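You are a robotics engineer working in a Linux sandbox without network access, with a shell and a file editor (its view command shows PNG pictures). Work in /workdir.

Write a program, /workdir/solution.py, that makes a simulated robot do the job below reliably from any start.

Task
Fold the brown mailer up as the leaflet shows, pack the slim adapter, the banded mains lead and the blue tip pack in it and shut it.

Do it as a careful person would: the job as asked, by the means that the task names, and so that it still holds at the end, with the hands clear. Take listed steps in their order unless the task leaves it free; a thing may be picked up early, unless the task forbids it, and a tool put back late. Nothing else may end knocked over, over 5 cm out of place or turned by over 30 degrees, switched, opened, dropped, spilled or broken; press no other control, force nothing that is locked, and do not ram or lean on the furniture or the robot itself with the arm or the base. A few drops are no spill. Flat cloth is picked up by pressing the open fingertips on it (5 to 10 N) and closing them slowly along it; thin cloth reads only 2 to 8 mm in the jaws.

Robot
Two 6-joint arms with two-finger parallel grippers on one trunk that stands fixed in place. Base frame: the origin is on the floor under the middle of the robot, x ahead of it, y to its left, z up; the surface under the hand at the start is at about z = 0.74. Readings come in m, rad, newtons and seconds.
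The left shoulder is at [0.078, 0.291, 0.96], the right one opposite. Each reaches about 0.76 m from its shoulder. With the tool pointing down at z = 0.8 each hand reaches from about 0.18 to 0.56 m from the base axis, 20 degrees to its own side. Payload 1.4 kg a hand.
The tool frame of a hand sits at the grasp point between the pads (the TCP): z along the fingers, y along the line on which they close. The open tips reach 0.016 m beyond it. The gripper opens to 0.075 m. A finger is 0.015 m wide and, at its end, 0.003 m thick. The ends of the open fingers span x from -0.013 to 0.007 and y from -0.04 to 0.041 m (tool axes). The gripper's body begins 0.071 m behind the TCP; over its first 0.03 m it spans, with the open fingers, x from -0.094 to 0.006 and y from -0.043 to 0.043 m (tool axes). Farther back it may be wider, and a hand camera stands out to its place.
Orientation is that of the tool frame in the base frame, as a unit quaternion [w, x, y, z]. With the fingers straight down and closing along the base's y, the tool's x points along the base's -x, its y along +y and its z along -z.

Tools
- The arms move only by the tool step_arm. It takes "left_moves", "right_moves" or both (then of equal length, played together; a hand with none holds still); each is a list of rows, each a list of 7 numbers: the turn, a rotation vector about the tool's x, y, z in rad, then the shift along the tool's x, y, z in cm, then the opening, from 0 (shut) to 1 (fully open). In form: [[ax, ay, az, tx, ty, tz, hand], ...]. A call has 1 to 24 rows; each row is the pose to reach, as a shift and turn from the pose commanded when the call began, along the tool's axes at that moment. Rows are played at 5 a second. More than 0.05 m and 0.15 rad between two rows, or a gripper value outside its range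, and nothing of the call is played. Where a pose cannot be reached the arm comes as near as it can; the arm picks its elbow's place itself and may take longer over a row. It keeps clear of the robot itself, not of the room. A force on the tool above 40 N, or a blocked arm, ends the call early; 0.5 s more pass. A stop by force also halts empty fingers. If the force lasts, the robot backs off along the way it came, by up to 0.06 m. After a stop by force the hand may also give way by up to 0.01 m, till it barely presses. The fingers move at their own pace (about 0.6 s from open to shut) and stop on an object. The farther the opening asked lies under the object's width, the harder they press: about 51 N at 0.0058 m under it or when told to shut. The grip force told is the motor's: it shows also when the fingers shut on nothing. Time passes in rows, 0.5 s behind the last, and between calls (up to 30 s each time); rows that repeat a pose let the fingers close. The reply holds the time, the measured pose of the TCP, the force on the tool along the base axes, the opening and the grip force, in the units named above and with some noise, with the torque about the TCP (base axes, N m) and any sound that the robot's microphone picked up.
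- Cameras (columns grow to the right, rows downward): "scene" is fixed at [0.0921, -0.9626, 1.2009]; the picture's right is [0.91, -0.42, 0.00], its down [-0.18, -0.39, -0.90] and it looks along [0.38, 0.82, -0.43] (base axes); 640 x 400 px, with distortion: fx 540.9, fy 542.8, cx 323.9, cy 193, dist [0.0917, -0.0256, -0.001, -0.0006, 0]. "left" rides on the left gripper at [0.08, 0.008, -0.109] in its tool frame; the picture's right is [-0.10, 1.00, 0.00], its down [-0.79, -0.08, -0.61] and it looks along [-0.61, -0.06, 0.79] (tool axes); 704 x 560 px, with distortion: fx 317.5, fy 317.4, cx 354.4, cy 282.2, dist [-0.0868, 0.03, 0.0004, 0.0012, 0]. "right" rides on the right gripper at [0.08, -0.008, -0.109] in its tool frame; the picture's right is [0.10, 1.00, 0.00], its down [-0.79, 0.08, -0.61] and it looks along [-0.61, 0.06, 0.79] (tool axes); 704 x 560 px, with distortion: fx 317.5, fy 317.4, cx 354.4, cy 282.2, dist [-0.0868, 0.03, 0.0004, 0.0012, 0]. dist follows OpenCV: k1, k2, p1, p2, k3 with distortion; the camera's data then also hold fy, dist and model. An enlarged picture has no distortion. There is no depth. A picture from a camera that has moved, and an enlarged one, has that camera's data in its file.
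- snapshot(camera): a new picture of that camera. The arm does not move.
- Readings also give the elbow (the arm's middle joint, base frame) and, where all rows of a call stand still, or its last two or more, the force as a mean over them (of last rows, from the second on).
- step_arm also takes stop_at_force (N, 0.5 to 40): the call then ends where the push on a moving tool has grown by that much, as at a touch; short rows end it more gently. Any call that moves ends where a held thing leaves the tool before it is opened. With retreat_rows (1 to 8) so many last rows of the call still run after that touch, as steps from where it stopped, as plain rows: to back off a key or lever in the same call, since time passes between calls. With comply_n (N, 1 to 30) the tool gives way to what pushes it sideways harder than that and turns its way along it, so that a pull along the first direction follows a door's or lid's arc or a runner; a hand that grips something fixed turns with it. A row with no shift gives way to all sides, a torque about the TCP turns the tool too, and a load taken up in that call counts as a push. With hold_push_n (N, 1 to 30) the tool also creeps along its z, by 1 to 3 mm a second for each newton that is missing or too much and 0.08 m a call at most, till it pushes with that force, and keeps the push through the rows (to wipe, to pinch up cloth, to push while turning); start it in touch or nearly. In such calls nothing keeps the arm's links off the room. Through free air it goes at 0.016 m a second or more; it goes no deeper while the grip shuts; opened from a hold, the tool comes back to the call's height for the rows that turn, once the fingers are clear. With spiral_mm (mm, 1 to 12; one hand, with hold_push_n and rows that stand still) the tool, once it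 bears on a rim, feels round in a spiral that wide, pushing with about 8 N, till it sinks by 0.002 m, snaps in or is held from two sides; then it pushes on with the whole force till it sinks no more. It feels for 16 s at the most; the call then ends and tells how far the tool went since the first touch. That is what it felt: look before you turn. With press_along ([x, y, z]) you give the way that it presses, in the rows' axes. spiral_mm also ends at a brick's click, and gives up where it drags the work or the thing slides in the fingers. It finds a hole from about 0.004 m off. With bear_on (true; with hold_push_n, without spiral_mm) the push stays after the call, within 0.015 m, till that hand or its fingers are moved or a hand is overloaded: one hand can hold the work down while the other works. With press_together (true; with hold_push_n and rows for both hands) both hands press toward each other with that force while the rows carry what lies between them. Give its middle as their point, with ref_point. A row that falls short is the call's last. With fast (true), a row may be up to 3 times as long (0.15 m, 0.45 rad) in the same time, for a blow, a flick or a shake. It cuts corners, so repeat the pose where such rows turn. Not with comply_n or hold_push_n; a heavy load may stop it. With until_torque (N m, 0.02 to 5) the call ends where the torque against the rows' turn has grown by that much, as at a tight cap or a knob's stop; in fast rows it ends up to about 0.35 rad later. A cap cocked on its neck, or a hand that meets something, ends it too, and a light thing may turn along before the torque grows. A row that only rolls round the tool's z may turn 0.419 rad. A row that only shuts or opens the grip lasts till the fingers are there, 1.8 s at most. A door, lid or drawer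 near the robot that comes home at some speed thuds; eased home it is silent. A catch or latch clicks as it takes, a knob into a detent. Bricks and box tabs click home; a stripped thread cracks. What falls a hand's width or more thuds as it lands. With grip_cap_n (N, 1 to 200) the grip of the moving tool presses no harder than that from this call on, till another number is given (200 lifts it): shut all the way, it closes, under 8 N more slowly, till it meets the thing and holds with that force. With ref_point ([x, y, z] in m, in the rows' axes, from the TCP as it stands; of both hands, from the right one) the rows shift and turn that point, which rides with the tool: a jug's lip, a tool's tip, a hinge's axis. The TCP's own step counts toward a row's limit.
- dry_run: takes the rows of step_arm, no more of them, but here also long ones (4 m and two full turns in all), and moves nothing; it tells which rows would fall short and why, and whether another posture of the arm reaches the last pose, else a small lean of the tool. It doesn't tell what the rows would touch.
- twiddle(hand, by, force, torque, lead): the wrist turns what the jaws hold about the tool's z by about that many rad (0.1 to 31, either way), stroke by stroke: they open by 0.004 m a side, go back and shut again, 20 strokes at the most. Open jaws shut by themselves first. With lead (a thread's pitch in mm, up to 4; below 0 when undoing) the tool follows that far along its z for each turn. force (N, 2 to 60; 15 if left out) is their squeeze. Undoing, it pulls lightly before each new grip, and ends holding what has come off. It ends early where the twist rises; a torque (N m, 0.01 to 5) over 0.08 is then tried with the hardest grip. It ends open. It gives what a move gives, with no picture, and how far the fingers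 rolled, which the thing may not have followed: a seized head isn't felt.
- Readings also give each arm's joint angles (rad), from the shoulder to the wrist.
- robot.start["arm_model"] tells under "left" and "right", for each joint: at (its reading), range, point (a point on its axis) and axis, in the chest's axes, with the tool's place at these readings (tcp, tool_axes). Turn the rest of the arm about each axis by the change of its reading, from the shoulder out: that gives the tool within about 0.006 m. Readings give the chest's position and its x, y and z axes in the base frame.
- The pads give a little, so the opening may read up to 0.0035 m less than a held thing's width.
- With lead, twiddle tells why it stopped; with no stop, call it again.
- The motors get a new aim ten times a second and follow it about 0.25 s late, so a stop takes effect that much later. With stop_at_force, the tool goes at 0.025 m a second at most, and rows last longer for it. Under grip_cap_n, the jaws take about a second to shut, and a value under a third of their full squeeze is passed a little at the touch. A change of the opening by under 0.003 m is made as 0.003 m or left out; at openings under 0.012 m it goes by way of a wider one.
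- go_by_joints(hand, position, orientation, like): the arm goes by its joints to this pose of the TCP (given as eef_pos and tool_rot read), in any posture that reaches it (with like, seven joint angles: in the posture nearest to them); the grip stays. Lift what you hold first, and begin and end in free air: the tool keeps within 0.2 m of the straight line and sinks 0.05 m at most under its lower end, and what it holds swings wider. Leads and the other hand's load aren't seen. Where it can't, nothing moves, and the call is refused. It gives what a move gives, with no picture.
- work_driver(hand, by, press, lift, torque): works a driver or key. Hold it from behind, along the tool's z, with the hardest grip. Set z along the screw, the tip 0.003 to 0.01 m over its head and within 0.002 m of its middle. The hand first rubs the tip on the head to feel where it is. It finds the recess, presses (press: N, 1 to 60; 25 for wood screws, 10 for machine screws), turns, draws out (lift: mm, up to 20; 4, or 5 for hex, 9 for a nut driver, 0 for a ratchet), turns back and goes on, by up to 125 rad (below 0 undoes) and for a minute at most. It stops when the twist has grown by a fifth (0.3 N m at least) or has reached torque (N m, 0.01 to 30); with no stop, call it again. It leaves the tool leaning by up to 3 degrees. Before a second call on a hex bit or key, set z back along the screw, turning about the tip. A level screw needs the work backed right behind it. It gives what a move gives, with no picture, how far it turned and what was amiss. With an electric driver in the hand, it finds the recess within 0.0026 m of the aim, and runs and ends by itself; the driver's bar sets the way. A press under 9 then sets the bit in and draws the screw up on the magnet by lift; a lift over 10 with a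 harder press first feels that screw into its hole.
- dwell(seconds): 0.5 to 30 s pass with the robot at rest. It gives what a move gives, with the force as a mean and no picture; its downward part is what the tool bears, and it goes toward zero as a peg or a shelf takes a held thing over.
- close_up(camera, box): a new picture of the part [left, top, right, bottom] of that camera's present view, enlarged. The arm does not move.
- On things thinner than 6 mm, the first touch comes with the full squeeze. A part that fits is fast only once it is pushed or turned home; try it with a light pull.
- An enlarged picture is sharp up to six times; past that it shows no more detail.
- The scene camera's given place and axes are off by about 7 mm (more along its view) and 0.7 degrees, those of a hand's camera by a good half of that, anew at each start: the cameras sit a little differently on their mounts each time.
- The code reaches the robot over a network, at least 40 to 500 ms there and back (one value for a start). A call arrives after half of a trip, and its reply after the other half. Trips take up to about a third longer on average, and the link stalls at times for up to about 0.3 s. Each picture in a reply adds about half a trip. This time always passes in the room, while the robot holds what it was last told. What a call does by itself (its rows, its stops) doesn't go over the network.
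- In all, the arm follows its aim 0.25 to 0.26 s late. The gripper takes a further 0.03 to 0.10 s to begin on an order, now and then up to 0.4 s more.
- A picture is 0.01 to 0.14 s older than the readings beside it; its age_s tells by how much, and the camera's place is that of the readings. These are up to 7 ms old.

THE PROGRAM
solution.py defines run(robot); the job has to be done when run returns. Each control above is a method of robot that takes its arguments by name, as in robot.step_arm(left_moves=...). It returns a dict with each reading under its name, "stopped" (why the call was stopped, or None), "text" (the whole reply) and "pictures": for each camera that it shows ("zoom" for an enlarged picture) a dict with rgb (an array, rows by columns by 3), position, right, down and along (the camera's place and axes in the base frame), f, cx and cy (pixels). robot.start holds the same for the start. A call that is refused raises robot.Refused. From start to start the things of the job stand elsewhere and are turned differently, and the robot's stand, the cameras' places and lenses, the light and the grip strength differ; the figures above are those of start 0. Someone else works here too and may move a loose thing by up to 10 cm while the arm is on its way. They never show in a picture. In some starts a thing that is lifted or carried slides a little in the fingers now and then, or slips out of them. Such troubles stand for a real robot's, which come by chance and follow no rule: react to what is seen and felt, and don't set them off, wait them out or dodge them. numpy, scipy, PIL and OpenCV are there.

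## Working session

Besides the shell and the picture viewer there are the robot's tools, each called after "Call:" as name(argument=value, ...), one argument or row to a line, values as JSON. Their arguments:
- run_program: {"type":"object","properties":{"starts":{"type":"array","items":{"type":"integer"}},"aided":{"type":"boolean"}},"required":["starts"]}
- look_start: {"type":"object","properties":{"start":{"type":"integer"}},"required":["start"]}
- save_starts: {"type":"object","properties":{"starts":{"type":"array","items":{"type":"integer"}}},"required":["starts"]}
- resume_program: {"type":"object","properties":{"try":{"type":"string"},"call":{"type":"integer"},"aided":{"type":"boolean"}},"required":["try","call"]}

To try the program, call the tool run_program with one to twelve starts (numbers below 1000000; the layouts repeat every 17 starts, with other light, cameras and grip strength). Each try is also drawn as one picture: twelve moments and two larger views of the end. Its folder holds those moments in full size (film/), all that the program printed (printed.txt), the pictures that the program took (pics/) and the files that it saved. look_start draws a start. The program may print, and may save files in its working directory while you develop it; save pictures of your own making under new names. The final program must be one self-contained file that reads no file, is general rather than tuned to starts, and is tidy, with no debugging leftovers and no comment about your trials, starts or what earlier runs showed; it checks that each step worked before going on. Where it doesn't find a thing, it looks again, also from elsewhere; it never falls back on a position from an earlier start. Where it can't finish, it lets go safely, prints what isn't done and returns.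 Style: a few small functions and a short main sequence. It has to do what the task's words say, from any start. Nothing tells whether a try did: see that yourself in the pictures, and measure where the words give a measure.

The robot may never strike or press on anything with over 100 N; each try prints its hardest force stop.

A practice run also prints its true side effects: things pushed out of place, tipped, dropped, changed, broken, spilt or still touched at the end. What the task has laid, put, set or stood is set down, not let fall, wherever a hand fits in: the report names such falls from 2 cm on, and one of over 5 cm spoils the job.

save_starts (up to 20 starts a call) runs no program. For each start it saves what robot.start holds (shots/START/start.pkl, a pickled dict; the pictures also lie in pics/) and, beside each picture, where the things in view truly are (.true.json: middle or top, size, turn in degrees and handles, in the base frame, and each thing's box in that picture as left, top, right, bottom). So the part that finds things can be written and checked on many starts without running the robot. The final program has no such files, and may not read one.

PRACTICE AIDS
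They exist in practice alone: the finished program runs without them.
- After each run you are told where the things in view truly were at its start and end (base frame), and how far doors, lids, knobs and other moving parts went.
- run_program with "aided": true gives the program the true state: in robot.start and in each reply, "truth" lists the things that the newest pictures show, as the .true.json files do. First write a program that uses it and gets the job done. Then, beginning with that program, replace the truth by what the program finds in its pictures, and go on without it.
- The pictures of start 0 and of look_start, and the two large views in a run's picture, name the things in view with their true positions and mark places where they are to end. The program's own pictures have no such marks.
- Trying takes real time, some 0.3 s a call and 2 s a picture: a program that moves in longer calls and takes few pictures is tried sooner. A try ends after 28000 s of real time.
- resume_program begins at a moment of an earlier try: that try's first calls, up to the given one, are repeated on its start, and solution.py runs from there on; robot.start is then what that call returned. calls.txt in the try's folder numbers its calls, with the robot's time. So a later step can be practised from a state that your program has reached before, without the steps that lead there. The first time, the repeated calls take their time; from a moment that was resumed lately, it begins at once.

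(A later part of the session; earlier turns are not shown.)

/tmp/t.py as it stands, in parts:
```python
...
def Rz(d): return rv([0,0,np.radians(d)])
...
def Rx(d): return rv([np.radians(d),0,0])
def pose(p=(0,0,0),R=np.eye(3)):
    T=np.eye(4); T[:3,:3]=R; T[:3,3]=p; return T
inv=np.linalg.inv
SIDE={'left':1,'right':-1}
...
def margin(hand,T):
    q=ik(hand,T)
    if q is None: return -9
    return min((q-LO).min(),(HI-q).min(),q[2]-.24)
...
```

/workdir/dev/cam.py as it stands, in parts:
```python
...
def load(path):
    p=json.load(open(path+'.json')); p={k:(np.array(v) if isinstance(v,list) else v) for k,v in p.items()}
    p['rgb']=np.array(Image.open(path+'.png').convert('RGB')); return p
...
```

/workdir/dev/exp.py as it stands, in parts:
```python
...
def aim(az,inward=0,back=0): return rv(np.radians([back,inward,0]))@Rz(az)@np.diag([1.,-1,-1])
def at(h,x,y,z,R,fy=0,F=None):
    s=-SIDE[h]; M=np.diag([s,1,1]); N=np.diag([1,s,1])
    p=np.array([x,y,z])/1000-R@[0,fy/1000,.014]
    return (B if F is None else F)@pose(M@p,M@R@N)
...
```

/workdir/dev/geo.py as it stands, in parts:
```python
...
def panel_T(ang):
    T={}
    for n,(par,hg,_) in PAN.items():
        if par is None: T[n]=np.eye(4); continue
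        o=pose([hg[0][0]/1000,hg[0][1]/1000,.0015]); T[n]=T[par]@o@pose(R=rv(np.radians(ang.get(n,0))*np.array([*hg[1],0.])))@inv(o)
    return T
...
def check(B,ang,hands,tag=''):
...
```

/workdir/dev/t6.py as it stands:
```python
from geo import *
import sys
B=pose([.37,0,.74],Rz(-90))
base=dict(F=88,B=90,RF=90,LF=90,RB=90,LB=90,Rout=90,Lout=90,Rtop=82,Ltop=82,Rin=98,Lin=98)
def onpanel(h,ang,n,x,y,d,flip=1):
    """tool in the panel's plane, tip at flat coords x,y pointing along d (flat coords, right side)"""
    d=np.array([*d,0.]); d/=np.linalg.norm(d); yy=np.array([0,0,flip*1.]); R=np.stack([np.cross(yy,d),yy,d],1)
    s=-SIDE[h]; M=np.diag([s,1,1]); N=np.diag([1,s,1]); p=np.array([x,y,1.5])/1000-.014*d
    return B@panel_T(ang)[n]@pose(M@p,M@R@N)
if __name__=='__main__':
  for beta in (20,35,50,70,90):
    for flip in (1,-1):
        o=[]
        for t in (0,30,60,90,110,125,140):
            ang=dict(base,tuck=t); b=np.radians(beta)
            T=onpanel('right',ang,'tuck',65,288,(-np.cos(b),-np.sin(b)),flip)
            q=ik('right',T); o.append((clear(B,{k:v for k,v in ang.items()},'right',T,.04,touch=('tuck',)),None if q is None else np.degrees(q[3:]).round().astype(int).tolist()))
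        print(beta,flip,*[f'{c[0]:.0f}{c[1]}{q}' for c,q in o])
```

```bash
cd /workdir/dev; cat geo.py; cat t7.py; ls /workdir /workdir/runs | head -100
```

```text
from base1 import *
from scipy.spatial import ConvexHull, cKDTree
def box(x,y,z): return np.array([[a,b,c] for a in x for b in y for c in z],float)
def cyl(a,b,r,n=12):
    a=np.array(a,float);b=np.array(b,float); d=(b-a)/np.linalg.norm(b-a); u=np.cross(d,[.3,.5,.8]); u/=np.linalg.norm(u); v=np.cross(d,u)
    c=[r*(np.cos(t)*u+np.sin(t)*v) for t in np.arange(n)*2*np.pi/n]; return np.vstack([a+c,b+c])
def finger(s,w):
    def sl(z,x0,t): return [[6.5,0,z],[6.5,t,z],[x0,0,z],[x0,min(t,4),z],[max(x0,-20),t,z]]
    L=[sl(15,-6,2),sl(-13,-30,6.5),sl(-37,-50,15),sl(-55,-80,22),sl(-58,-97,22),sl(-72,-97,23)]
    return [np.array(a+b,float)*[1,s,1]+[0,s*w,0] for a,b in zip(L[:-1],L[1:])]
def hand_parts(g):
    w=37.5*g
    return finger(1,w)+finger(-1,w)+[box((-94,6),(-43,43),(-101,-71)),cyl((-44,0,-100),(-44,0,-197),29),box((-90,-70),(-14,14),(-130,-100)),box((78,102),(-13,13),(-132,-108)),cyl((-20,0,-135),(85,0,-120),6,6)]
def tf(T,P): return P@T[:3,:3].T+T[:3,3]
def arm_parts(h,T,g):
    q=ik(h,T)
    P=[tf(T,p/1000) for p in hand_parts(g)]
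    if q is None: return P
    F=fk(h,q,True)
    P+=[tf(F[3],cyl((38,0,-74),(97,0,-74),31)/1000),tf(F[3],cyl((0,-34,0),(0,34,0),33)/1000),tf(F[3],box((-28,70),(-28,28),(-42,-30))/1000),cyl(tf(F[2],np.array([.03,0,.06])),F[3][:3,3],.028),cyl(F[1][:3,3],F[2][:3,3],.035)]
    return P
def cloud(parts,d=.005):
    out=[]
    for P in parts:
        H=ConvexHull(P,qhull_options='QJ')
        for a,b,c in P[H.simplices]:
            n=int(max(np.linalg.norm(b-a),np.linalg.norm(c-a),np.linalg.norm(c-b))/d)+1
            i,j=np.meshgrid(np.arange(n+1),np.arange(n+1)); k=i+j<=n
            out.append(a+i[k,None]/n*(b-a)+j[k,None]/n*(c-a))
    X=np.vstack(out); _,i=np.unique(np.round(X/d*1.5),axis=0,return_index=True); return X[i]
def gjk(P,Q):
    """distance of two convex hulls (Gilbert / Frank-Wolfe with line search)"""
    x=P.mean(0)-Q.mean(0); lo=0
    for _ in range(60):
        s=P[np.argmin(P@x)]-Q[np.argmax(Q@x)]; n=np.linalg.norm(x)
        if n<1e-4: return 0.
        lo=max(lo,s@x/n)
        if n-lo<3e-4: break
        d=s-x; x=x+np.clip(-(x@d)/(d@d),0,1)*d
    return max(lo,n-.002) if lo>0 else max(0,n-.002)
def gap(PA,PB):
    c=[]
    for i,P in enumerate(PA):
        for j,Q in enumerate(PB):
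            c.append((np.linalg.norm(np.maximum(0,np.maximum(P.min(0)-Q.max(0),Q.min(0)-P.max(0)))),i,j))
    best=(9,0,0)
    for b,i,j in sorted(c):
        if b>=best[0]: break
        best=min(best,(gjk(PA[i],PB[j]),i,j))
    return best
NAMES=['f+']*5+['f-']*5+['body','motor','box','cam','boom','j5','j4','brk','fore','upper']
PLATE=[box((-.2,.187),(-.42,.42),(.78,.86))]
PAN={'base':(None,None,[(-103,-64),(103,-64),(103,64),(-103,64)]),
 'F':('base',((0,-64),(-1,0)),[(-100,-64),(100,-64),(100,-132),(-100,-132)]),
 'B':('base',((0,64),(1,0)),[(-100,64),(100,64),(100,132),(-100,132)]),
 'lid':('B',((0,132),(1,0)),[(-92,132),(92,132),(92,256),(-92,256)]),
 'tuck':('lid',((0,256),(1,0)),[(-88,256),(88,256),(88,297),(85,309),(78,316),(67,318.5),(-67,318.5),(-78,316),(-85,309),(-88,297)])}
for n,s in(('R',1),('L',-1)):
    m=lambda P:[(s*x,y) for x,y in P]
    ear=[(100,67.5),(156,67.5),(160,71),(160,114),(135,127.5),(100,130)]
    PAN[n+'F']=('F',((100*s,0),(0,-s)),m([(x,-y) for x,y in ear])); PAN[n+'B']=('B',((100*s,0),(0,-s)),m(ear))
    PAN[n+'out']=('base',((103.2*s,0),(0,-s)),m([(103.2,-65.5),(171.3,-65.5),(171.3,65.5),(103.2,65.5)]))
    PAN[n+'top']=(n+'out',((171.3*s,0),(0,-s)),m([(171.3,-61.5),(178.2,-61.3),(178.2,61.3),(171.3,61.5)]))
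    PAN[n+'in']=(n+'top',((178.2*s,0),(0,-s)),m([(178.2,-61.3),(244.3,-58.5),(244.3,58.5),(178.2,61.3)]))
    PAN[n+'wing']=('lid',((91.9*s,0),(0,-s)),m([(92,136),(105,138),(117,145),(130,157),(142,173),(151.5,188),(151.5,229),(92,250)]))
def panel_T(ang):
    T={}
    for n,(par,hg,_) in PAN.items():
        if par is None: T[n]=np.eye(4); continue
        o=pose([hg[0][0]/1000,hg[0][1]/1000,.0015]); T[n]=T[par]@o@pose(R=rv(np.radians(ang.get(n,0))*np.array([*hg[1],0.])))@inv(o)
    return T
def panels(B,ang):
    T=panel_T(ang); return {n:tf(B@T[n],np.array([[x,y,z] for z in(0,3) for x,y in P[2]])/1000) for n,P in PAN.items()}
def render(items,eye,at,f=1500,size=(640,480)):
    z=np.array(at,float)-eye; z/=np.linalg.norm(z); x=np.cross(z,[0,0,1] if abs(z[2])<.99 else [1,0,0]); x/=np.linalg.norm(x); R=np.stack([x,np.cross(z,x),z],1)
    im=np.full((size[1],size[0],3),225,np.uint8); Z=np.zeros(im.shape[:2])
    for P,col in items:
        H=ConvexHull(P,qhull_options='QJ'); Y=(P-eye)@R; uv=Y[:,:2]/Y[:,2:]*f+np.array(size)/2
        for sidx,eq in zip(H.simplices,H.equations):
            if eq[:3]@eye+eq[3]<=0: continue
            t=uv[sidx]; x0,y0=np.maximum(np.floor(t.min(0)).astype(int),0); x1,y1=np.minimum(np.ceil(t.max(0)).astype(int)+1,size)
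            if x1<=x0 or y1<=y0: continue
            M=np.c_[t,np.ones(3)]
            if abs(np.linalg.det(M))<1e-6: continue
            U,V=np.meshgrid(np.arange(x0,x1),np.arange(y0,y1)); w=np.stack([U,V,U*0+1],-1)@inv(M); iz=w@(1/Y[sidx,2]); k=(w.min(-1)>=-1e-6)&(iz>Z[y0:y1,x0:x1])
            Z[y0:y1,x0:x1][k]=iz[k]; im[y0:y1,x0:x1][k]=np.array(col)*(.55+.45*abs(eq[:3]@[.25,.45,.86]))
    return im
def scene(B,ang,hands):
    it=[(P,(225,175,110) if n!='base' else (190,150,100)) for n,P in panels(B,ang).items()]
    for h,(T,g) in hands.items(): it+=[(P,(90,120,200) if h=='left' else (200,90,90)) for P in arm_parts(h,T,g)]
    return it
def check(B,ang,hands,tag=''):
    A={h:arm_parts(h,T,g) for h,(T,g) in hands.items()}; s=tag+' '; PP=panels(B,ang)
    for h,(T,g) in hands.items():
        q=ik(h,T); s+=f"{h[0]}: m{margin(h,T):.2f}"
        if q is not None and margin(h,T)<.25: s+=f"(j{np.argmin(np.minimum(q-LO,HI-q))+1})"
        d=gap(A[h][:-1],PLATE); s+=f" plate {d[0]*1000:.0f}" if d[0]<.03 else ''
        lo=min((p[:,2].min(),NAMES[i]) for i,p in enumerate(A[h]) if i>9); s+=f" low {lo[1]} {(lo[0]-.74)*1000:.0f}" if lo[0]<.765 else ''
        for n,P in PP.items():
            d=gap(A[h][:16],[P])
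            if d[0]<.008: s+=f" {n}:{d[0]*1000:.0f}/{NAMES[d[1]]}{d[1]%5 if d[1]<10 else ''}"
        s+='; '
    if len(A)==2: d=gap(A['left'],A['right']); s+=f"arms {d[0]*1000:.0f} {NAMES[d[1]]}-{NAMES[d[2]]}"
    print(s)
def ori(az,lean=0,toward=0): return Rz(toward)@Ry(-lean)@Rz(az-toward)@np.diag([1.,-1,-1])
def tipB(B,x,y,z,R,off=(0,0,.014)): return B@pose(np.array([x,y,z])/1000-R@off,R)
def aim(az,inward=0,back=0): return rv(np.radians([back,inward,0]))@Rz(az)@np.diag([1.,-1,-1])
def at(B,h,x,y,z,R,fy=0):
    s=-SIDE[h]; M=np.diag([s,1,1]); N=np.diag([1,s,1])
    p=np.array([x,y,z])/1000-R@[0,fy/1000,.014]
    return B@pose(M@p,M@R@N)
def tilt(B,th):
    o=pose([0,.064,.0015]); return B@o@pose(R=Rx(-th))@inv(o)
def clear(B,ang,h,T,g,other=None,touch=(),cut=.03):
    """smallest clearance in mm (cut off), name"""
    m=margin(h,T)
    if m<.2: return -50+m,'joint'
    A=arm_parts(h,T,g); out=[(cut,'-'),((m-.2)*.1,'joint')]
    out+=[(min(p[:,2].min() for i,p in enumerate(A) if i not in(0,5))-.74,'table'),(gap(A[:-1],PLATE)[0]-.005,'plate')]
    for n,P in panels(B,ang).items():
        if min(out)[0]<-.001: break
        parts=[p for i,p in enumerate(A[:17]) if not(n in touch and i in(0,5))]
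        parts=[p for p in parts if np.linalg.norm(np.maximum(0,np.maximum(p.min(0)-P.max(0),P.min(0)-p.max(0))))<min(out)[0]+.001]
        if parts: out.append((gap(parts,[P])[0],n))
    if other is not None and min(out)[0]>0: out.append((gap(A,other)[0]-.015,'arm'))
    c,n=min(out); return round(c*1000,1),n
def search(B,ang,h,p,g=0,other=None,touch=(),azs=range(-165,70,15),ins=range(-15,76,15),backs=range(-30,61,15),fy=0,top=5,F=None):
    res=[]
    for az in azs:
        for i in ins:
            for b in backs:
                res.append((*clear(B,ang,h,at(B if F is None else F,h,*p,aim(az,i,b),fy),g,other,touch),az,i,b))
    res.sort(reverse=True); print(p,ang,res[:top])
def arcB(th,r,x=72,off=6):
    t=np.radians(th); return x,round(64+r*np.cos(t)+off*np.sin(t)),round(1.5+r*np.sin(t)-off*np.cos(t))
from t6 import *
import t6
R_,L_='right','left'
def P(ang,n,x,y,z): return (panel_T(ang)[n]@[x/1000,y/1000,z/1000,1])[:3]*1000
for t in (20,25,45,65,75):
    ang=dict(base,tuck=t); b=np.radians(70)
    check(B,ang,{R_:(onpanel(R_,ang,'tuck',30,290,(-np.cos(b),-np.sin(b))),.04)},f'T1 {t}')
for t,b in ((75,70),(100,70),(130,70),(130,60)):
    ang=dict(base,tuck=t); p=P(ang,'tuck',30,292,-1)
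    for fy in (37.5,): check(B,ang,{R_:(at(B,R_,*p,aim(0,0,b),fy),1)},f'T1b {t} {p.round()}')
for lam in (55,65,72):
  for w in (0,25,50,75,95):
    ang=dict(base,tuck=68,Rwing=w,Lwing=w); l=np.radians(lam)
    check(B,ang,{h:(onpanel(h,ang,'Rwing',125,200,(-np.sin(l),-np.cos(l))),.04) for h in SIDE},f'W1 {lam} {w}')
for o in (aim(-90,55,20),aim(-90,60,30),aim(-45,55,20),aim(-90,50,40)):
  for w,lid in ((40,0),(70,0),(95,0),(95,25),(95,50)):
    ang=dict(base,tuck=68,Rwing=w,Lwing=w,lid=lid); p=P(ang,'Rwing',125,218,-1)
    check(B,ang,{h:(at(B,h,*p,o),0) for h in SIDE},f'B {w} {lid} {p.round()}')
/workdir:
dev
pics
runs
shots
solution.py
start0

/workdir/runs:
002_start0
003_start0
004_start0
005_start0
006_start0
007_start0
008_start0
009_start0
010_start0
011_start0
012_start0
013_start0
014_start0
015_start0
016_start0
017_start0
018_start0
019_start0
020_start0
021_start0
022_start0
023_start0
024_start0
025_start0
026_start0
027_start0
028_start0
029_start0
030_start0
030_start12
030_start7
031_start0
032_start0
033_start0
034_start0
035_start0
036_start0
037_start0
038_start0
039_start0
040_start0
041_start0
042_start0
043_start0
044_start0
045_start0
046_start0
047_start0
048_start0
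049_start0
050_start0
051_start0
052_start0
053_start0
054_start0
055_start0
056_start0
057_start0
058_start0
059_start0
060_start0
061_start0
062_start0
063_start0
064_start0
065_start0
066_start0
067_start0
068_start0
069_start0
```

```bash
cd /workdir; ls runs/069_start0 runs/069_start0/film pics; cat runs/069_start0/printed.txt; cat dev/t6.py dev/mont.py
```

```text
pics:
a.png
leaf.png
m_scene.png

runs/069_start0:
calls.txt
film
film.png
log.pkl
pics
printed.txt
solution.py
states.pkl
trace.pkl
z278_tuck.png
z286_wings.png
z299_lower.png
z301_lower.png

runs/069_start0/film:
00_518s.png
01_518s.png
02_548s.png
03_548s.png
04_548s.png
05_548s.png
06_577s.png
07_577s.png
08_577s.png
09_577s.png
10_584s.png
11_584s.png
   B [0.386, 0.02, 0.741] -95.8
   B [0.386, 0.02, 0.741] -95.8
272 526s tuck r(29.4,57.1,223.6) P(-1,1,-2) :: box 0,-0,1 y-96 t0 | B 90
273 528s grip r(28.5,56.7,223.1) P(-1,1,-2) :: box 0,5,1 y-95 t0 | tuckflap 10 | lid 3
274 532s t72 r(26.2,30.7,200.5) P(1,-0,-3) :: box -1,5,1 y-95 t0 | tuckflap 69
275 534s open r(29.2,30.9,193.4) P(2,-3,-4) :: box -1,5,1 y-95 t0 | tuckflap 50 | lid 12 | F 89
276 536s t100 r(30.1,32.5,190.5) P(-0,2,-8) :: box -1,5,1 y-95 t0
277 538s t115 r(30.3,35.2,184.5) P(-1,2,-7) :: box -1,5,1 y-95 t0 | tuckflap 43 | lid 16
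278 539s t130 r(31.1,39.1,177.7) P(-1,3,-7) :: box -1,5,1 y-95 t0 | lid 19 | tuckflap 41
   look tuck box -1,5,1 y-95 t0
281 544s off r(192.7,-51.6,192.2) P(1,-4,2) :: box 1,1,1 y-97 t0
   B [0.387, 0.019, 0.741] -97.0
283 550s wing l(123.7,57.7,137.7) P(-0,0,-0) r(124.1,56.7,136.5) P(-1,1,-1) :: box 0,0,1 y-97 t0 | lid 4
284 552s grip l(124.2,58.6,136.7) P(0,-0,0) r(123.9,56.8,136.5) P(-0,1,-1) :: box 0,-1,2 y-97 t0 | Rwing 10 | Lwing 11 | lid 0
[0.0021, 0.0021]
285 555s w(30, 50) l(113.8,38.6,136.8) P(1,-0,1) r(112.3,39.3,137.8) P(5,-5,4) :: box -1,-2,2 y-97 t0 | Rwing 50 | Lwing 50 | lid 2
286 558s w(70, 88) l(93.1,30.5,136.5) P(0,1,-1) r(91.6,31.2,136.3) P(1,-1,1) :: box -1,-1,1 y-96 t0 | Rwing 88 | Lwing 87
   look wings box -1,-1,1 y-96 t0
290 566s off l(178.6,36.5,176.5) P(1,-4,2) r(177.6,35.9,176.9) P(2,-4,2) :: box -1,-0,1 y-97 t0 | Lwing 46 | Rwing 46
   B [0.387, 0.02, 0.741] -97.2
292 569s near l(114.2,53.6,158.0) P(-0,0,-0) r(113.5,54.3,158.1) P(-0,1,-0) :: box -0,0,1 y-97 t0 | lid 5 | tuckflap 33
293 571s w70 l(97.4,42.5,156.4) P(-1,-0,0) r(97.6,43.4,157.7) P(-1,-0,0) :: box 1,-4,1 y-98 t0 | Lwing 53 | Rwing 49 | lid 10
294 572s w88 l(83.1,35.8,155.8) P(-1,-1,1) r(84.6,35.8,158.7) P(0,-1,1) :: box 10,-19,1 y-99 t0 | Lwing 48 | Rwing 46
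295 574s l8 l(82.4,19.0,147.8) P(-1,-1,0) r(84.5,19.8,150.3) P(-1,-1,0) :: box 14,-32,1 y-100 t0 | lid 12
296 576s l16 l(82.2,6.1,141.6) P(-1,-0,0) r(83.0,4.7,144.0) P(1,-0,1) :: box 16,-47,1 y-102 t0
297 577s l26 l(82.2,-5.3,133.7) P(-2,-0,0) r(83.5,-7.3,136.6) P(-0,-0,0) :: box 18,-57,1 y-104 t0 | Lwing 50
298 579s l38 l(81.5,-18.9,121.2) P(-1,-0,0) r(84.9,-20.6,122.1) P(-2,0,-1) :: box 20,-71,1 y-106 t0 | Lwing 56
299 581s l50 l(80.7,-32.3,105.1) P(-1,-0,-0) r(83.8,-30.2,109.9) P(-3,1,-2) :: box 23,-83,1 y-109 t0 | Lwing 62
   look lower box 23,-83,1 y-109 t0
301 584s off l(117.5,-19.4,110.7) P(2,-0,2) r(117.9,-19.0,107.8) P(4,-2,3) :: box 23,-83,1 y-109 t0 | Lwing 46 | lid 7
   look lower box 23,-83,1 y-109 t0
from geo import *
import sys
B=pose([.37,0,.74],Rz(-90))
base=dict(F=88,B=90,RF=90,LF=90,RB=90,LB=90,Rout=90,Lout=90,Rtop=82,Ltop=82,Rin=98,Lin=98)
def onpanel(h,ang,n,x,y,d,flip=1):
    """tool in the panel's plane, tip at flat coords x,y pointing along d (flat coords, right side)"""
    d=np.array([*d,0.]); d/=np.linalg.norm(d); yy=np.array([0,0,flip*1.]); R=np.stack([np.cross(yy,d),yy,d],1)
    s=-SIDE[h]; M=np.diag([s,1,1]); N=np.diag([1,s,1]); p=np.array([x,y,1.5])/1000-.014*d
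    return B@panel_T(ang)[n]@pose(M@p,M@R@N)
if __name__=='__main__':
  for beta in (20,35,50,70,90):
    for flip in (1,-1):
        o=[]
        for t in (0,30,60,90,110,125,140):
            ang=dict(base,tuck=t); b=np.radians(beta)
            T=onpanel('right',ang,'tuck',65,288,(-np.cos(b),-np.sin(b)),flip)
            q=ik('right',T); o.append((clear(B,{k:v for k,v in ang.items()},'right',T,.04,touch=('tuck',)),None if q is None else np.degrees(q[3:]).round().astype(int).tolist()))
        print(beta,flip,*[f'{c[0]:.0f}{c[1]}{q}' for c,q in o])
import sys
from PIL import Image, ImageDraw
def mont(files,out,cols=3,w=None):
    ims=[Image.open(f).convert('RGB') for f in files]
    if w: ims=[m.resize((w,int(m.height*w/m.width)),Image.LANCZOS) for m in ims]
    cw=max(m.width for m in ims); rows=(len(ims)+cols-1)//cols
    hs=[max(m.height for m in ims[r*cols:(r+1)*cols]) for r in range(rows)]
    W=Image.new('RGB',(cw*min(cols,len(ims)),sum(hs)))
    for i,m in enumerate(ims):
        ImageDraw.Draw(m).text((3,3),files[i].split('/')[-1][:-4],fill=(255,255,0))
        W.paste(m,((i%cols)*cw,sum(hs[:i//cols])))
    W.save(out)
if __name__=='__main__':
    mont(sys.argv[3:],'/workdir/pics/a.png',int(sys.argv[1]),int(sys.argv[2]) or None)
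```

View /workdir/start0/pics/000_scene.png

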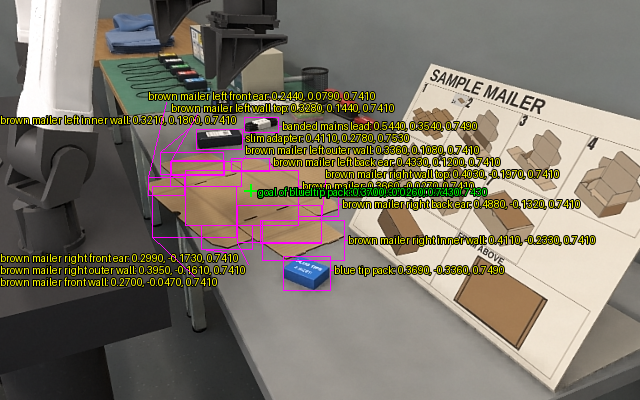

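```bash
cd /workdir; python3 dev/mont.py 2 640 pics/leaf.png runs/069_start0/z286_wings.png runs/069_start0/z278_tuck.png runs/069_start0/z301_lower.png
```

```text
(no output)
```

View /workdir/pics/a.png

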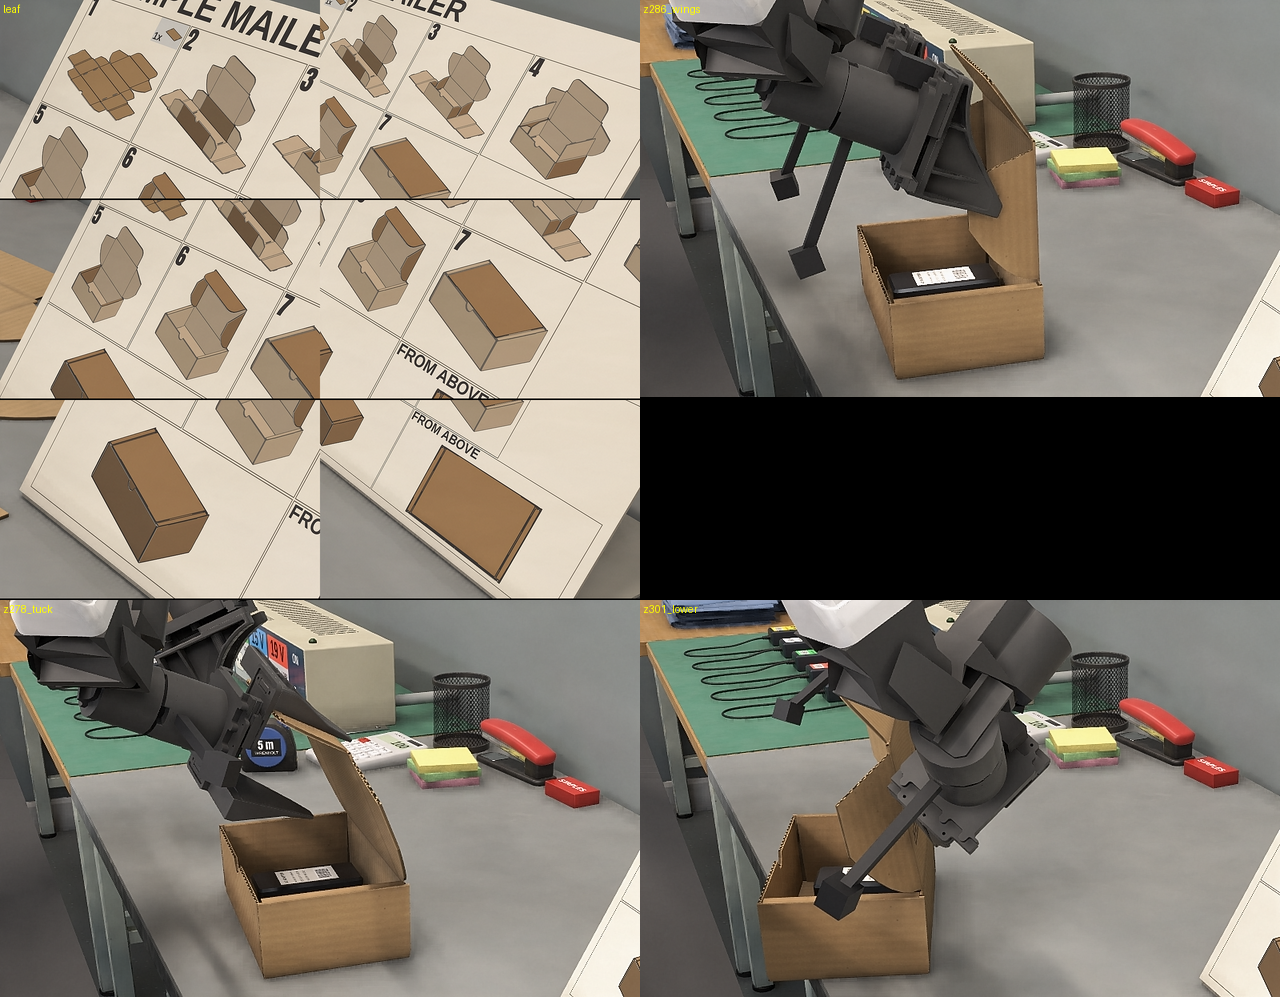

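```bash
cd /workdir; cat runs/068_start0/printed.txt; grep -n "def lower" -A12 runs/068_start0/solution.py; tail -8 runs/068_start0/solution.py; python3 -c "
import pickle
tr=pickle.load(open('runs/069_start0/trace.pkl','rb'))
for t in tr[-1][2]['truth']: print(t)
"
```

```text
   B [0.386, 0.02, 0.741] -95.8
   B [0.386, 0.02, 0.741] -95.8
272 526s tuck r(29.5,53.0,222.2) P(-1,1,-2) :: box 0,-0,1 y-96 t0 | Ltop 81 | LFear 90 | Lout 90 | Lin 98 | Rtop 81 | LBear 90 | B 90 | Rin 98
273 528s grip r(28.3,51.9,219.7) P(-0,1,-1) :: box 0,8,1 y-95 t0 | tuckflap 15 | lid 5
0.0021
274 532s t72 r(26.6,31.6,201.8) P(1,-0,2) :: box -1,9,1 y-95 t0 | tuckflap 66 | Rout 90
275 534s open r(40.8,22.9,172.2) P(0,-0,-1) :: box -1,9,1 y-95 t0 | tuckflap 31 | lid 1
276 536s t100 r(39.9,23.7,163.9) P(-0,1,-2) :: box -1,9,1 y-95 t0
277 537s t115 r(38.1,27.7,160.3) P(-0,1,-1) :: box -1,9,1 y-95 t0
278 539s t130 r(38.4,32.2,152.5) P(-0,2,-2) :: box -1,9,1 y-95 t0 | tuckflap 35
   look tuck box -1,9,1 y-95 t0 | tuckflap 35 | lid 2 | Rtop 81 | Ltop 81 | LFear 90 | B 90 | Rin 98 | Rout 90 | Lout 90 | Lin 98
281 544s off r(194.0,-57.2,189.0) P(-1,-1,-1) :: box -1,9,1 y-95 t0 | RFear 90 | tuckflap 31
   B [0.395, 0.02, 0.741] -95.0
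283 550s wing l(123.8,57.5,137.2) P(-0,0,-0) r(124.0,57.5,137.5) P(-1,1,-0) :: box -0,0,1 y-95 t0
284 552s grip l(123.3,58.3,135.6) P(1,-1,0) r(124.0,58.1,135.8) P(-0,0,-0) :: box -0,0,1 y-95 t0 | Lwing 10 | Rwing 10 | lid -0
[0.0021, 0.0021]
285 555s w(30, 50) l(113.9,38.5,136.4) P(-0,1,-0) r(112.0,38.7,137.8) P(4,-4,3) :: box -1,-1,2 y-95 t0 | Lwing 49 | Rwing 50
286 558s w(70, 88) l(93.5,29.3,136.0) P(0,2,-1) r(90.8,30.8,136.6) P(1,-1,0) :: box -1,-1,2 y-94 t0 | Lwing 87 | Rwing 88
   look wings box -1,-1,2 y-94 t0 | Lwing 87 | Rwing 88 | Ltop 81 | Rtop 81 | Lin 98 | Lout 90 | Rin 98 | LBear 90 | Rout 90 | LFear 90 | RFear 90
290 566s off l(178.7,37.0,177.1) P(1,-3,2) r(177.8,36.7,176.5) P(2,-4,1) :: box -1,-0,1 y-95 t0 | Lwing 45 | Rwing 46
   B [0.395, 0.021, 0.741] -95.3
292 569s near l(122.7,45.9,150.6) P(-0,0,-0) r(121.0,46.7,151.8) P(0,0,-1) :: box 0,0,1 y-95 t0
293 571s w70 l(102.3,32.3,152.2) P(-2,0,0) r(102.8,33.5,152.8) P(-2,0,-0) :: box 0,-1,1 y-95 t0 | Rwing 73 | Lwing 74 | lid 3
294 572s w97 l(81.7,24.5,153.1) P(-2,1,1) r(83.0,27.8,154.9) P(-3,0,0) :: box 4,9,2 y-90 t0 | Lwing 103 | Rwing 105 | lid -4
295 574s l12 l(81.3,1.8,137.0) P(-2,1,0) r(82.5,2.2,137.5) P(0,-0,1) :: box 5,11,1 y-90 t0 | Lwing 92 | Rwing 54 | lid -1
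296 576s l25 l(80.9,-14.5,123.7) P(-1,0,0) r(81.5,-13.6,126.1) P(-0,0,0) :: box 5,11,1 y-90 t0 | Lwing 65
297 577s l38 l(80.5,-24.3,111.0) P(-1,0,-0) r(81.5,-24.9,113.3) P(-1,0,-1) :: box 5,11,1 y-90 t0 | Lwing 53 | F 90
298 579s l50 l(80.4,-32.4,95.2) P(-1,0,-0) r(82.1,-31.8,96.9) P(-1,1,-1) :: box 5,11,1 y-90 t0
   look lower box 5,11,1 y-90 t0 | Ltop 81 | Rtop 81 | LFear 90 | RFear 90 | Lin 98 | Lout 90 | Lwing 53 | Rin 98 | Rout 90 | LBear 90 | Rwing 54 | F 90
300 582s off l(118.5,-21.6,97.6) P(1,-0,1) r(118.7,-22.7,93.9) P(4,-2,3) :: box 5,11,1 y-90 t0
   look lower box 5,11,1 y-90 t0 | Ltop 81 | Rtop 81 | RFear 90 | LFear 90 | Lwing 53 | Lout 90 | Lin 98 | Rout 90 | Rin 98 | Rwing 54 | F 90
385:def lower(A,lid=50):
386-    HH=lambda f:{h:f(h) for h in SIDE}; o=aim(-60,55,20); Q=lambda h,l,w,z=0:at(h,*pt(wingT(l,w),126,215,z),o)
387-    A.move(HH(lambda h:at(h,150,55,160,o)),grip=HH(lambda h:0),hold=1,**FAST); A.move(HH(lambda h:Q(h,0,45,-8)),step=.012); rp(A,'near',L_,R_)
388-    for w,f in((70,2.5),(97,4.5)):
389-        A.move(HH(lambda h:Q(h,0,w)),force=HH(lambda h:fH(h,-f,0,0)),step=.008); rp(A,f'w{w}',L_,R_)
390-    for l in(12,25,38,lid):
391-        A.move(HH(lambda h:Q(h,l,97)),force=HH(lambda h:fH(h,-4.5,-.5,-2)),step=.008); rp(A,f'l{l}',L_,R_)
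392-    look(A,'lower',at=(0,0,100),w=150)
393-    A.move(HH(lambda h:Q(h,lid,90,-25)),force=HH(lambda h:Z3),step=.008); rp(A,'off',L_,R_); look(A,'lower',at=(0,0,100),w=150)
394-def main(A):
395-    A.move({h:at(h,200,-50,150,aim(-70,15,20)) for h in SIDE},**FAST); sync(A)
396-    tuckfold(A,R_); sync(A); wings(A); sync(A); lower(A)
        A.move(HH(lambda h:Q(h,0,w)),force=HH(lambda h:fH(h,-f,0,0)),step=.008); rp(A,f'w{w}',L_,R_)
    for l in(12,25,38,lid):
        A.move(HH(lambda h:Q(h,l,97)),force=HH(lambda h:fH(h,-4.5,-.5,-2)),step=.008); rp(A,f'l{l}',L_,R_)
    look(A,'lower',at=(0,0,100),w=150)
    A.move(HH(lambda h:Q(h,lid,90,-25)),force=HH(lambda h:Z3),step=.008); rp(A,'off',L_,R_); look(A,'lower',at=(0,0,100),w=150)
def main(A):
    A.move({h:at(h,200,-50,150,aim(-70,15,20)) for h in SIDE},**FAST); sync(A)
    tuckfold(A,R_); sync(A); wings(A); sync(A); lower(A)
{'name': 'brown mailer', 'centre': [0.302, 0.008, 0.741], 'size': [0.206, 0.128, 0.003], 'yaw': -109.0, 'tilt': 0, 'foot_top_z': [0.74, 0.743]}
{'name': 'slim adapter', 'centre': [0.327, 0.052, 0.756], 'size': [0.104, 0.048, 0.026], 'yaw': -19.0, 'tilt': 0, 'foot_top_z': [0.743, 0.769]}
{'name': 'brown mailer inside', 'top': [0.306, 0.006, 0.743], 'size': [0.162, 0.101], 'yaw': -109.0}
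{'name': 'banded mains lead', 'centre': [0.31, 0.002, 0.752], 'size': [0.1, 0.032, 0.018], 'yaw': 174.0, 'tilt': 0, 'foot_top_z': [0.743, 0.761]}
{'name': 'blue tip pack', 'centre': [0.442, -0.314, 0.749], 'size': [0.055, 0.04, 0.018], 'yaw': -73.0, 'tilt': 0, 'foot_top_z': [0.74, 0.758]}
{'name': 'brown mailer right lid wing', 'centre': [0.3, -0.108, 0.87], 'handles': [[0.276, -0.118, 0.88]], 'moves': 'turns', 'axis': [0.13, -0.05, -0.99], 'pivot': [0.324, -0.097, 0.87], 'now': 45.3, 'shut_open': [90.0, 0.0]}
{'name': 'brown mailer left lid wing', 'centre': [0.371, 0.1, 0.87], 'handles': [[0.358, 0.124, 0.88]], 'moves': 'turns', 'axis': [-0.13, 0.05, 0.99], 'pivot': [0.383, 0.077, 0.87], 'now': 45.6, 'shut_open': [90.0, 0.0]}
{'name': 'brown mailer left wall top', 'centre': [0.334, 0.103, 0.81], 'moves': 'turns', 'axis': [0.95, -0.32, 0.0], 'pivot': [0.335, 0.106, 0.809], 'now': 81.5, 'shut_open': [90.0, 0.0]}
{'name': 'brown mailer right wall top', 'centre': [0.27, -0.087, 0.81], 'moves': 'turns', 'axis': [-0.95, 0.32, 0.0], 'pivot': [0.269, -0.09, 0.809], 'now': 81.0, 'shut_open': [90.0, 0.0]}
{'name': 'brown mailer lid', 'centre': [0.353, -0.01, 0.871], 'moves': 'turns', 'axis': [-0.32, -0.95, 0.0], 'pivot': [0.361, -0.012, 0.809], 'now': 7.0, 'shut_open': [90.0, 0.0]}
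{'name': 'brown mailer left outer wall', 'centre': [0.335, 0.106, 0.776], 'moves': 'turns', 'axis': [0.95, -0.32, 0.0], 'pivot': [0.335, 0.106, 0.741], 'now': 89.7, 'shut_open': [90.0, 0.0]}
{'name': 'brown mailer left back ear', 'centre': [0.367, 0.091, 0.774], 'handles': [[0.345, 0.099, 0.769]], 'moves': 'turns', 'axis': [-0.02, 0.01, 1.0], 'pivot': [0.394, 0.082, 0.776], 'now': 89.6, 'shut_open': [90.0, 0.0]}
{'name': 'brown mailer left inner wall', 'centre': [0.333, 0.099, 0.777], 'handles': [[0.333, 0.099, 0.751]], 'moves': 'turns', 'axis': [0.95, -0.32, 0.0], 'pivot': [0.333, 0.1, 0.811], 'now': 97.8, 'shut_open': [90.0, 0.0]}
{'name': 'brown mailer right inner wall', 'centre': [0.271, -0.084, 0.777], 'handles': [[0.271, -0.083, 0.751]], 'moves': 'turns', 'axis': [-0.95, 0.32, 0.0], 'pivot': [0.271, -0.084, 0.811], 'now': 98.3, 'shut_open': [90.0, 0.0]}
{'name': 'brown mailer right outer wall', 'centre': [0.269, -0.09, 0.776], 'moves': 'turns', 'axis': [-0.95, 0.32, 0.0], 'pivot': [0.269, -0.09, 0.741], 'now': 89.7, 'shut_open': [90.0, 0.0]}
{'name': 'brown mailer left front ear', 'centre': [0.301, 0.114, 0.774], 'handles': [[0.323, 0.107, 0.771]], 'moves': 'turns', 'axis': [0.01, 0.0, -1.0], 'pivot': [0.273, 0.123, 0.776], 'now': 89.6, 'shut_open': [90.0, 0.0]}
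```

```bash
cd /workdir/dev; cat > t8.py <<'EOF'
from t6 import *
R_,L_='right','left'
def P(ang,n,x,y,z): return (panel_T(ang)[n]@[x/1000,y/1000,z/1000,1])[:3]*1000
for al,psi in ((50,25),(60,25),(55,35)):
  for w,lid,gap in ((40,0,60),(70,0,55),(92,0,42),(92,25,42),(92,52,42)):
    ang=dict(base,tuck=33,Rwing=w,Lwing=w,lid=lid); p=P(ang,'Rwing',128,217,-.5); o=Rx(lid)@Rz(psi)@aim(0,al,0)
    H={h:(at(B,h,*p,o,gap/2),gap/75) for h in SIDE}
    rear=(inv(B@panel_T(ang)['lid'])@H[R_][0]@[0,-gap/2000,.014,1])[:3]*1000
    check(B,ang,H,f'D {al},{psi} w{w} l{lid} {p.round()} rear{rear.round()}')
for o2 in (Rz(25)@aim(0,45,0),Rz(35)@aim(0,45,0),Rz(25)@aim(0,55,0),aim(-30,40,-15),aim(0,45,-20)):
  for lid,t,b in ((50,33,10),(50,108,15),(64,106,15)):
    ang=dict(base,tuck=t,Rwing=89,Lwing=89,lid=lid); p=P(ang,'tuck',20,296,-.5)
    check(B,ang,{R_:(at(B,R_,*p,aim(0,20,b),37.5),1),L_:(at(B,L_,-15,68,30,o2),0)},f'T {lid} {t} {p.round()}')
EOF
python3 t8.py
```

```text
D 50,25 w40 l0 [121.  42. 154.] rear[ 95. 217. -31.] l: m0.08(j4) Lwing:0/f-0; r: m0.08(j4) Rwing:0/f+0; arms 175 f+-f-
D 50,25 w70 l0 [106.  31. 154.] rear[ 83. 217. -15.] l: m0.16(j4) Lwing:0/f-0; r: m0.16(j4) Rwing:0/f+0; arms 149 f+-f-
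D 50,25 w92 l0 [ 93.  28. 154.] rear[ 75. 217.  -0.] l: m0.22(j4) lid:0/f+0 tuck:1/f+0 Lwing:0/f-0; r: m0.22(j4) lid:0/f-0 tuck:1/f-0 Rwing:0/f+0; arms 133 f+-f-
D 50,25 w92 l25 [ 93.  -5. 131.] rear[ 75. 217.  -0.] l: m0.36 lid:0/f+0 tuck:1/f+0 Lwing:0/f-0; r: m0.36 lid:0/f-0 tuck:1/f-0 Rwing:0/f+0; arms 133 f+-f-
D 50,25 w92 l52 [ 93. -25.  93.] rear[ 75. 217.  -0.] l: m0.38 lid:0/f+0 tuck:1/f+0 Lwing:0/f-0; r: m0.38 lid:0/f-0 tuck:1/f-0 Rwing:0/f+0; arms 133 f+-f-
D 60,25 w40 l0 [121.  42. 154.] rear[ 95. 217. -31.] l: m-0.09(j4) Lwing:0/f-0; r: m-0.09(j4) Rwing:0/f+0; arms 182 f+-f-
D 60,25 w70 l0 [106.  31. 154.] rear[ 83. 217. -15.] l: m0.01(j4) Lwing:0/f-0; r: m0.01(j4) Rwing:0/f+0; arms 157 f+-f-
D 60,25 w92 l0 [ 93.  28. 154.] rear[ 75. 217.  -0.] l: m0.08(j6) lid:0/f+0 tuck:4/f+0 Lwing:0/f-0; r: m0.08(j6) lid:0/f-0 tuck:4/f-0 Rwing:0/f+0; arms 141 f+-f-
D 60,25 w92 l25 [ 93.  -5. 131.] rear[ 75. 217.  -0.] l: m0.21(j6) lid:0/f+0 tuck:4/f+0 Lwing:0/f-0; r: m0.21(j6) lid:0/f-0 tuck:4/f-0 Rwing:0/f+0; arms 141 f+-f-
D 60,25 w92 l52 [ 93. -25.  93.] rear[ 75. 217.  -0.] l: m0.25(j6) lid:0/f+0 tuck:4/f+0 Lwing:0/f-0; r: m0.25(j6) lid:0/f-0 tuck:4/f-0 Rwing:0/f+0; arms 141 f+-f-
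D 55,35 w40 l0 [121.  42. 154.] rear[ 86. 217. -26.] l: m-0.28(j4) Lwing:0/f-0; r: m-0.28(j4) Rwing:0/f+0; arms 164 f+-f-
D 55,35 w70 l0 [106.  31. 154.] rear[ 75. 217. -10.] l: m-0.18(j4) lid:8/f+0 Lwing:0/f-0; r: m-0.18(j4) lid:8/f-0 Rwing:0/f+0; arms 140 f+-f-
D 55,35 w92 l0 [ 93.  28. 154.] rear[ 69. 217.   3.] l: m-0.13(j4) lid:0/f+0 tuck:0/f+0 Lwing:0/f-0; r: m-0.13(j4) lid:0/f-0 tuck:0/f-0 Rwing:0/f+0; arms 128 f+-f-
D 55,35 w92 l25 [ 93.  -5. 131.] rear[ 69. 217.   3.] l: m0.08(j6) lid:0/f+0 tuck:0/f+0 Lwing:0/f-0; r: m0.08(j6) lid:0/f-0 tuck:0/f-0 Rwing:0/f+0; arms 128 f+-f-
D 55,35 w92 l52 [ 93. -25.  93.] rear[ 69. 217.   3.] l: m0.16(j6) lid:0/f+0 tuck:0/f+0 Lwing:0/f-0; r: m0.16(j6) lid:0/f-0 tuck:0/f-0 Rwing:0/f+0; arms 128 f+-f-
T 50 33 [ 20. -70. 156.] r: m0.83 tuck:1/f+0; l: m0.58 B:1/f-0 lid:3/f-0; arms 29 body-f-
T 50 108 [ 20. -48. 113.] r: m1.06 tuck:2/f+0; l: m0.58 B:1/f-0 lid:3/f-0; arms 7 body-f-
T 64 106 [ 20. -56.  85.] r: m1.04 tuck:2/f+0; l: m0.58 B:1/f-0 lid:3/f-0; arms 16 body-f-
T 50 33 [ 20. -70. 156.] r: m0.83 tuck:1/f+0; l: m0.33 B:1/f-0 lid:3/f-1; arms 34 body-f-
T 50 108 [ 20. -48. 113.] r: m1.06 tuck:2/f+0; l: m0.33 B:1/f-0 lid:3/f-1; arms 14 body-f-
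T 64 106 [ 20. -56.  85.] r: m1.04 tuck:2/f+0; l: m0.33 B:1/f-0 lid:3/f-1; arms 21 body-f-
T 50 33 [ 20. -70. 156.] r: m0.83 tuck:1/f+0; l: m0.50 low cam 16 B:1/f-0 lid:0/body; arms 48 body-f-
T 50 108 [ 20. -48. 113.] r: m1.06 tuck:2/f+0; l: m0.50 low cam 16 B:1/f-0 lid:0/body; arms 29 body-f-
T 64 106 [ 20. -56.  85.] r: m1.04 tuck:2/f+0; l: m0.50 low cam 16 B:1/f-0 lid:1/body; arms 32 body-f-
T 50 33 [ 20. -70. 156.] r: m0.83 tuck:1/f+0; l: m0.65 B:2/f-0 lid:3/f-1; arms 65 fore-j5
T 50 108 [ 20. -48. 113.] r: m1.06 tuck:2/f+0; l: m0.65 B:2/f-0 lid:3/f-1; arms 49 body-f-
T 64 106 [ 20. -56.  85.] r: m1.04 tuck:2/f+0; l: m0.65 B:2/f-0 lid:4/f-1; arms 54 body-f-
T 50 33 [ 20. -70. 156.] r: m0.83 tuck:1/f+0; l: m0.64 B:2/f-0 lid:6/f-2; arms 60 body-f-
T 50 108 [ 20. -48. 113.] r: m1.06 tuck:2/f+0; l: m0.64 B:2/f-0 lid:6/f-2; arms 40 body-f-
T 64 106 [ 20. -56.  85.] r: m1.04 tuck:2/f+0; l: m0.64 B:2/f-0 lid:6/f-2; arms 49 body-f-
```

```bash
cd /workdir/dev; cat > t8.py <<'EOF'
from t6 import *
B=pose([.385,0,.74],Rz(-90))
R_,L_='right','left'
def P(ang,n,x,y,z): return (panel_T(ang)[n]@[x/1000,y/1000,z/1000,1])[:3]*1000
res=[]
for az in range(-10,50,10):
 for al in (40,48,56,64):
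  for b in range(-20,31,10):
    o=aim(az,al,b); c=o[:,1]; gap=39/abs(c[1]); ms=[]
    if gap>62: continue
    for w,lid in ((40,0),(98,0),(98,25),(98,52)):
        ang=dict(base,tuck=33,Rwing=w,Lwing=w,lid=lid); p=P(ang,'Rwing',128,212,-.5)
        T=at(B,R_,*p,Rx(lid)@o,gap/2); ms.append(min(margin(R_,pose([.385,0,0])@pose(R=Rz(d))@pose([-.385,0,0])@T) for d in(-5,5)))
    sl=o@[-97,0,-73]
    res.append((round(c[0]*gap),round(min(ms),2),az,al,b,round(gap),round(-c[2]*gap),round(sl[0]),np.round(ms,2)))
for r in sorted(res,key=lambda r:-r[0]):
    if r[1]>.15 and r[0]>0: print(r)
EOF
python3 t8.py
```

```text
(17, np.float64(0.17), 30, 40, 0, 45, 14, -17, array([0.2 , 0.31, 0.34, 0.17]))
(13, np.float64(0.27), 20, 40, -10, 41, 3, -21, array([0.27, 0.37, 0.44, 0.3 ]))
(12, np.float64(0.21), 20, 48, -10, 41, 4, -5, array([0.21, 0.33, 0.38, 0.25]))
(11, np.float64(0.19), 20, 40, 0, 42, 9, -23, array([0.37, 0.48, 0.51, 0.19]))
(8, np.float64(0.25), 10, 40, -10, 40, -2, -26, array([0.25, 0.36, 0.61, 0.32]))
(7, np.float64(0.26), 10, 48, -10, 40, -1, -9, array([0.26, 0.4 , 0.54, 0.27]))
(7, np.float64(0.25), 10, 56, -10, 40, 0, 8, array([0.25, 0.42, 0.47, 0.25]))
(6, np.float64(0.17), 10, 64, -10, 40, 1, 25, array([0.17, 0.34, 0.38, 0.26]))
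(5, np.float64(0.2), 10, 40, 0, 40, 4, -26, array([0.53, 0.64, 0.66, 0.2 ]))
(3, np.float64(0.24), 0, 48, -10, 40, -6, -11, array([0.24, 0.38, 0.71, 0.3 ]))
(3, np.float64(0.23), 0, 56, -10, 40, -6, 6, array([0.23, 0.4 , 0.62, 0.28]))
(3, np.float64(0.18), 0, 64, -10, 40, -6, 23, array([0.18, 0.4 , 0.46, 0.29]))
(2, np.float64(0.23), 0, 40, -10, 40, -6, -28, array([0.23, 0.34, 0.77, 0.34]))
```

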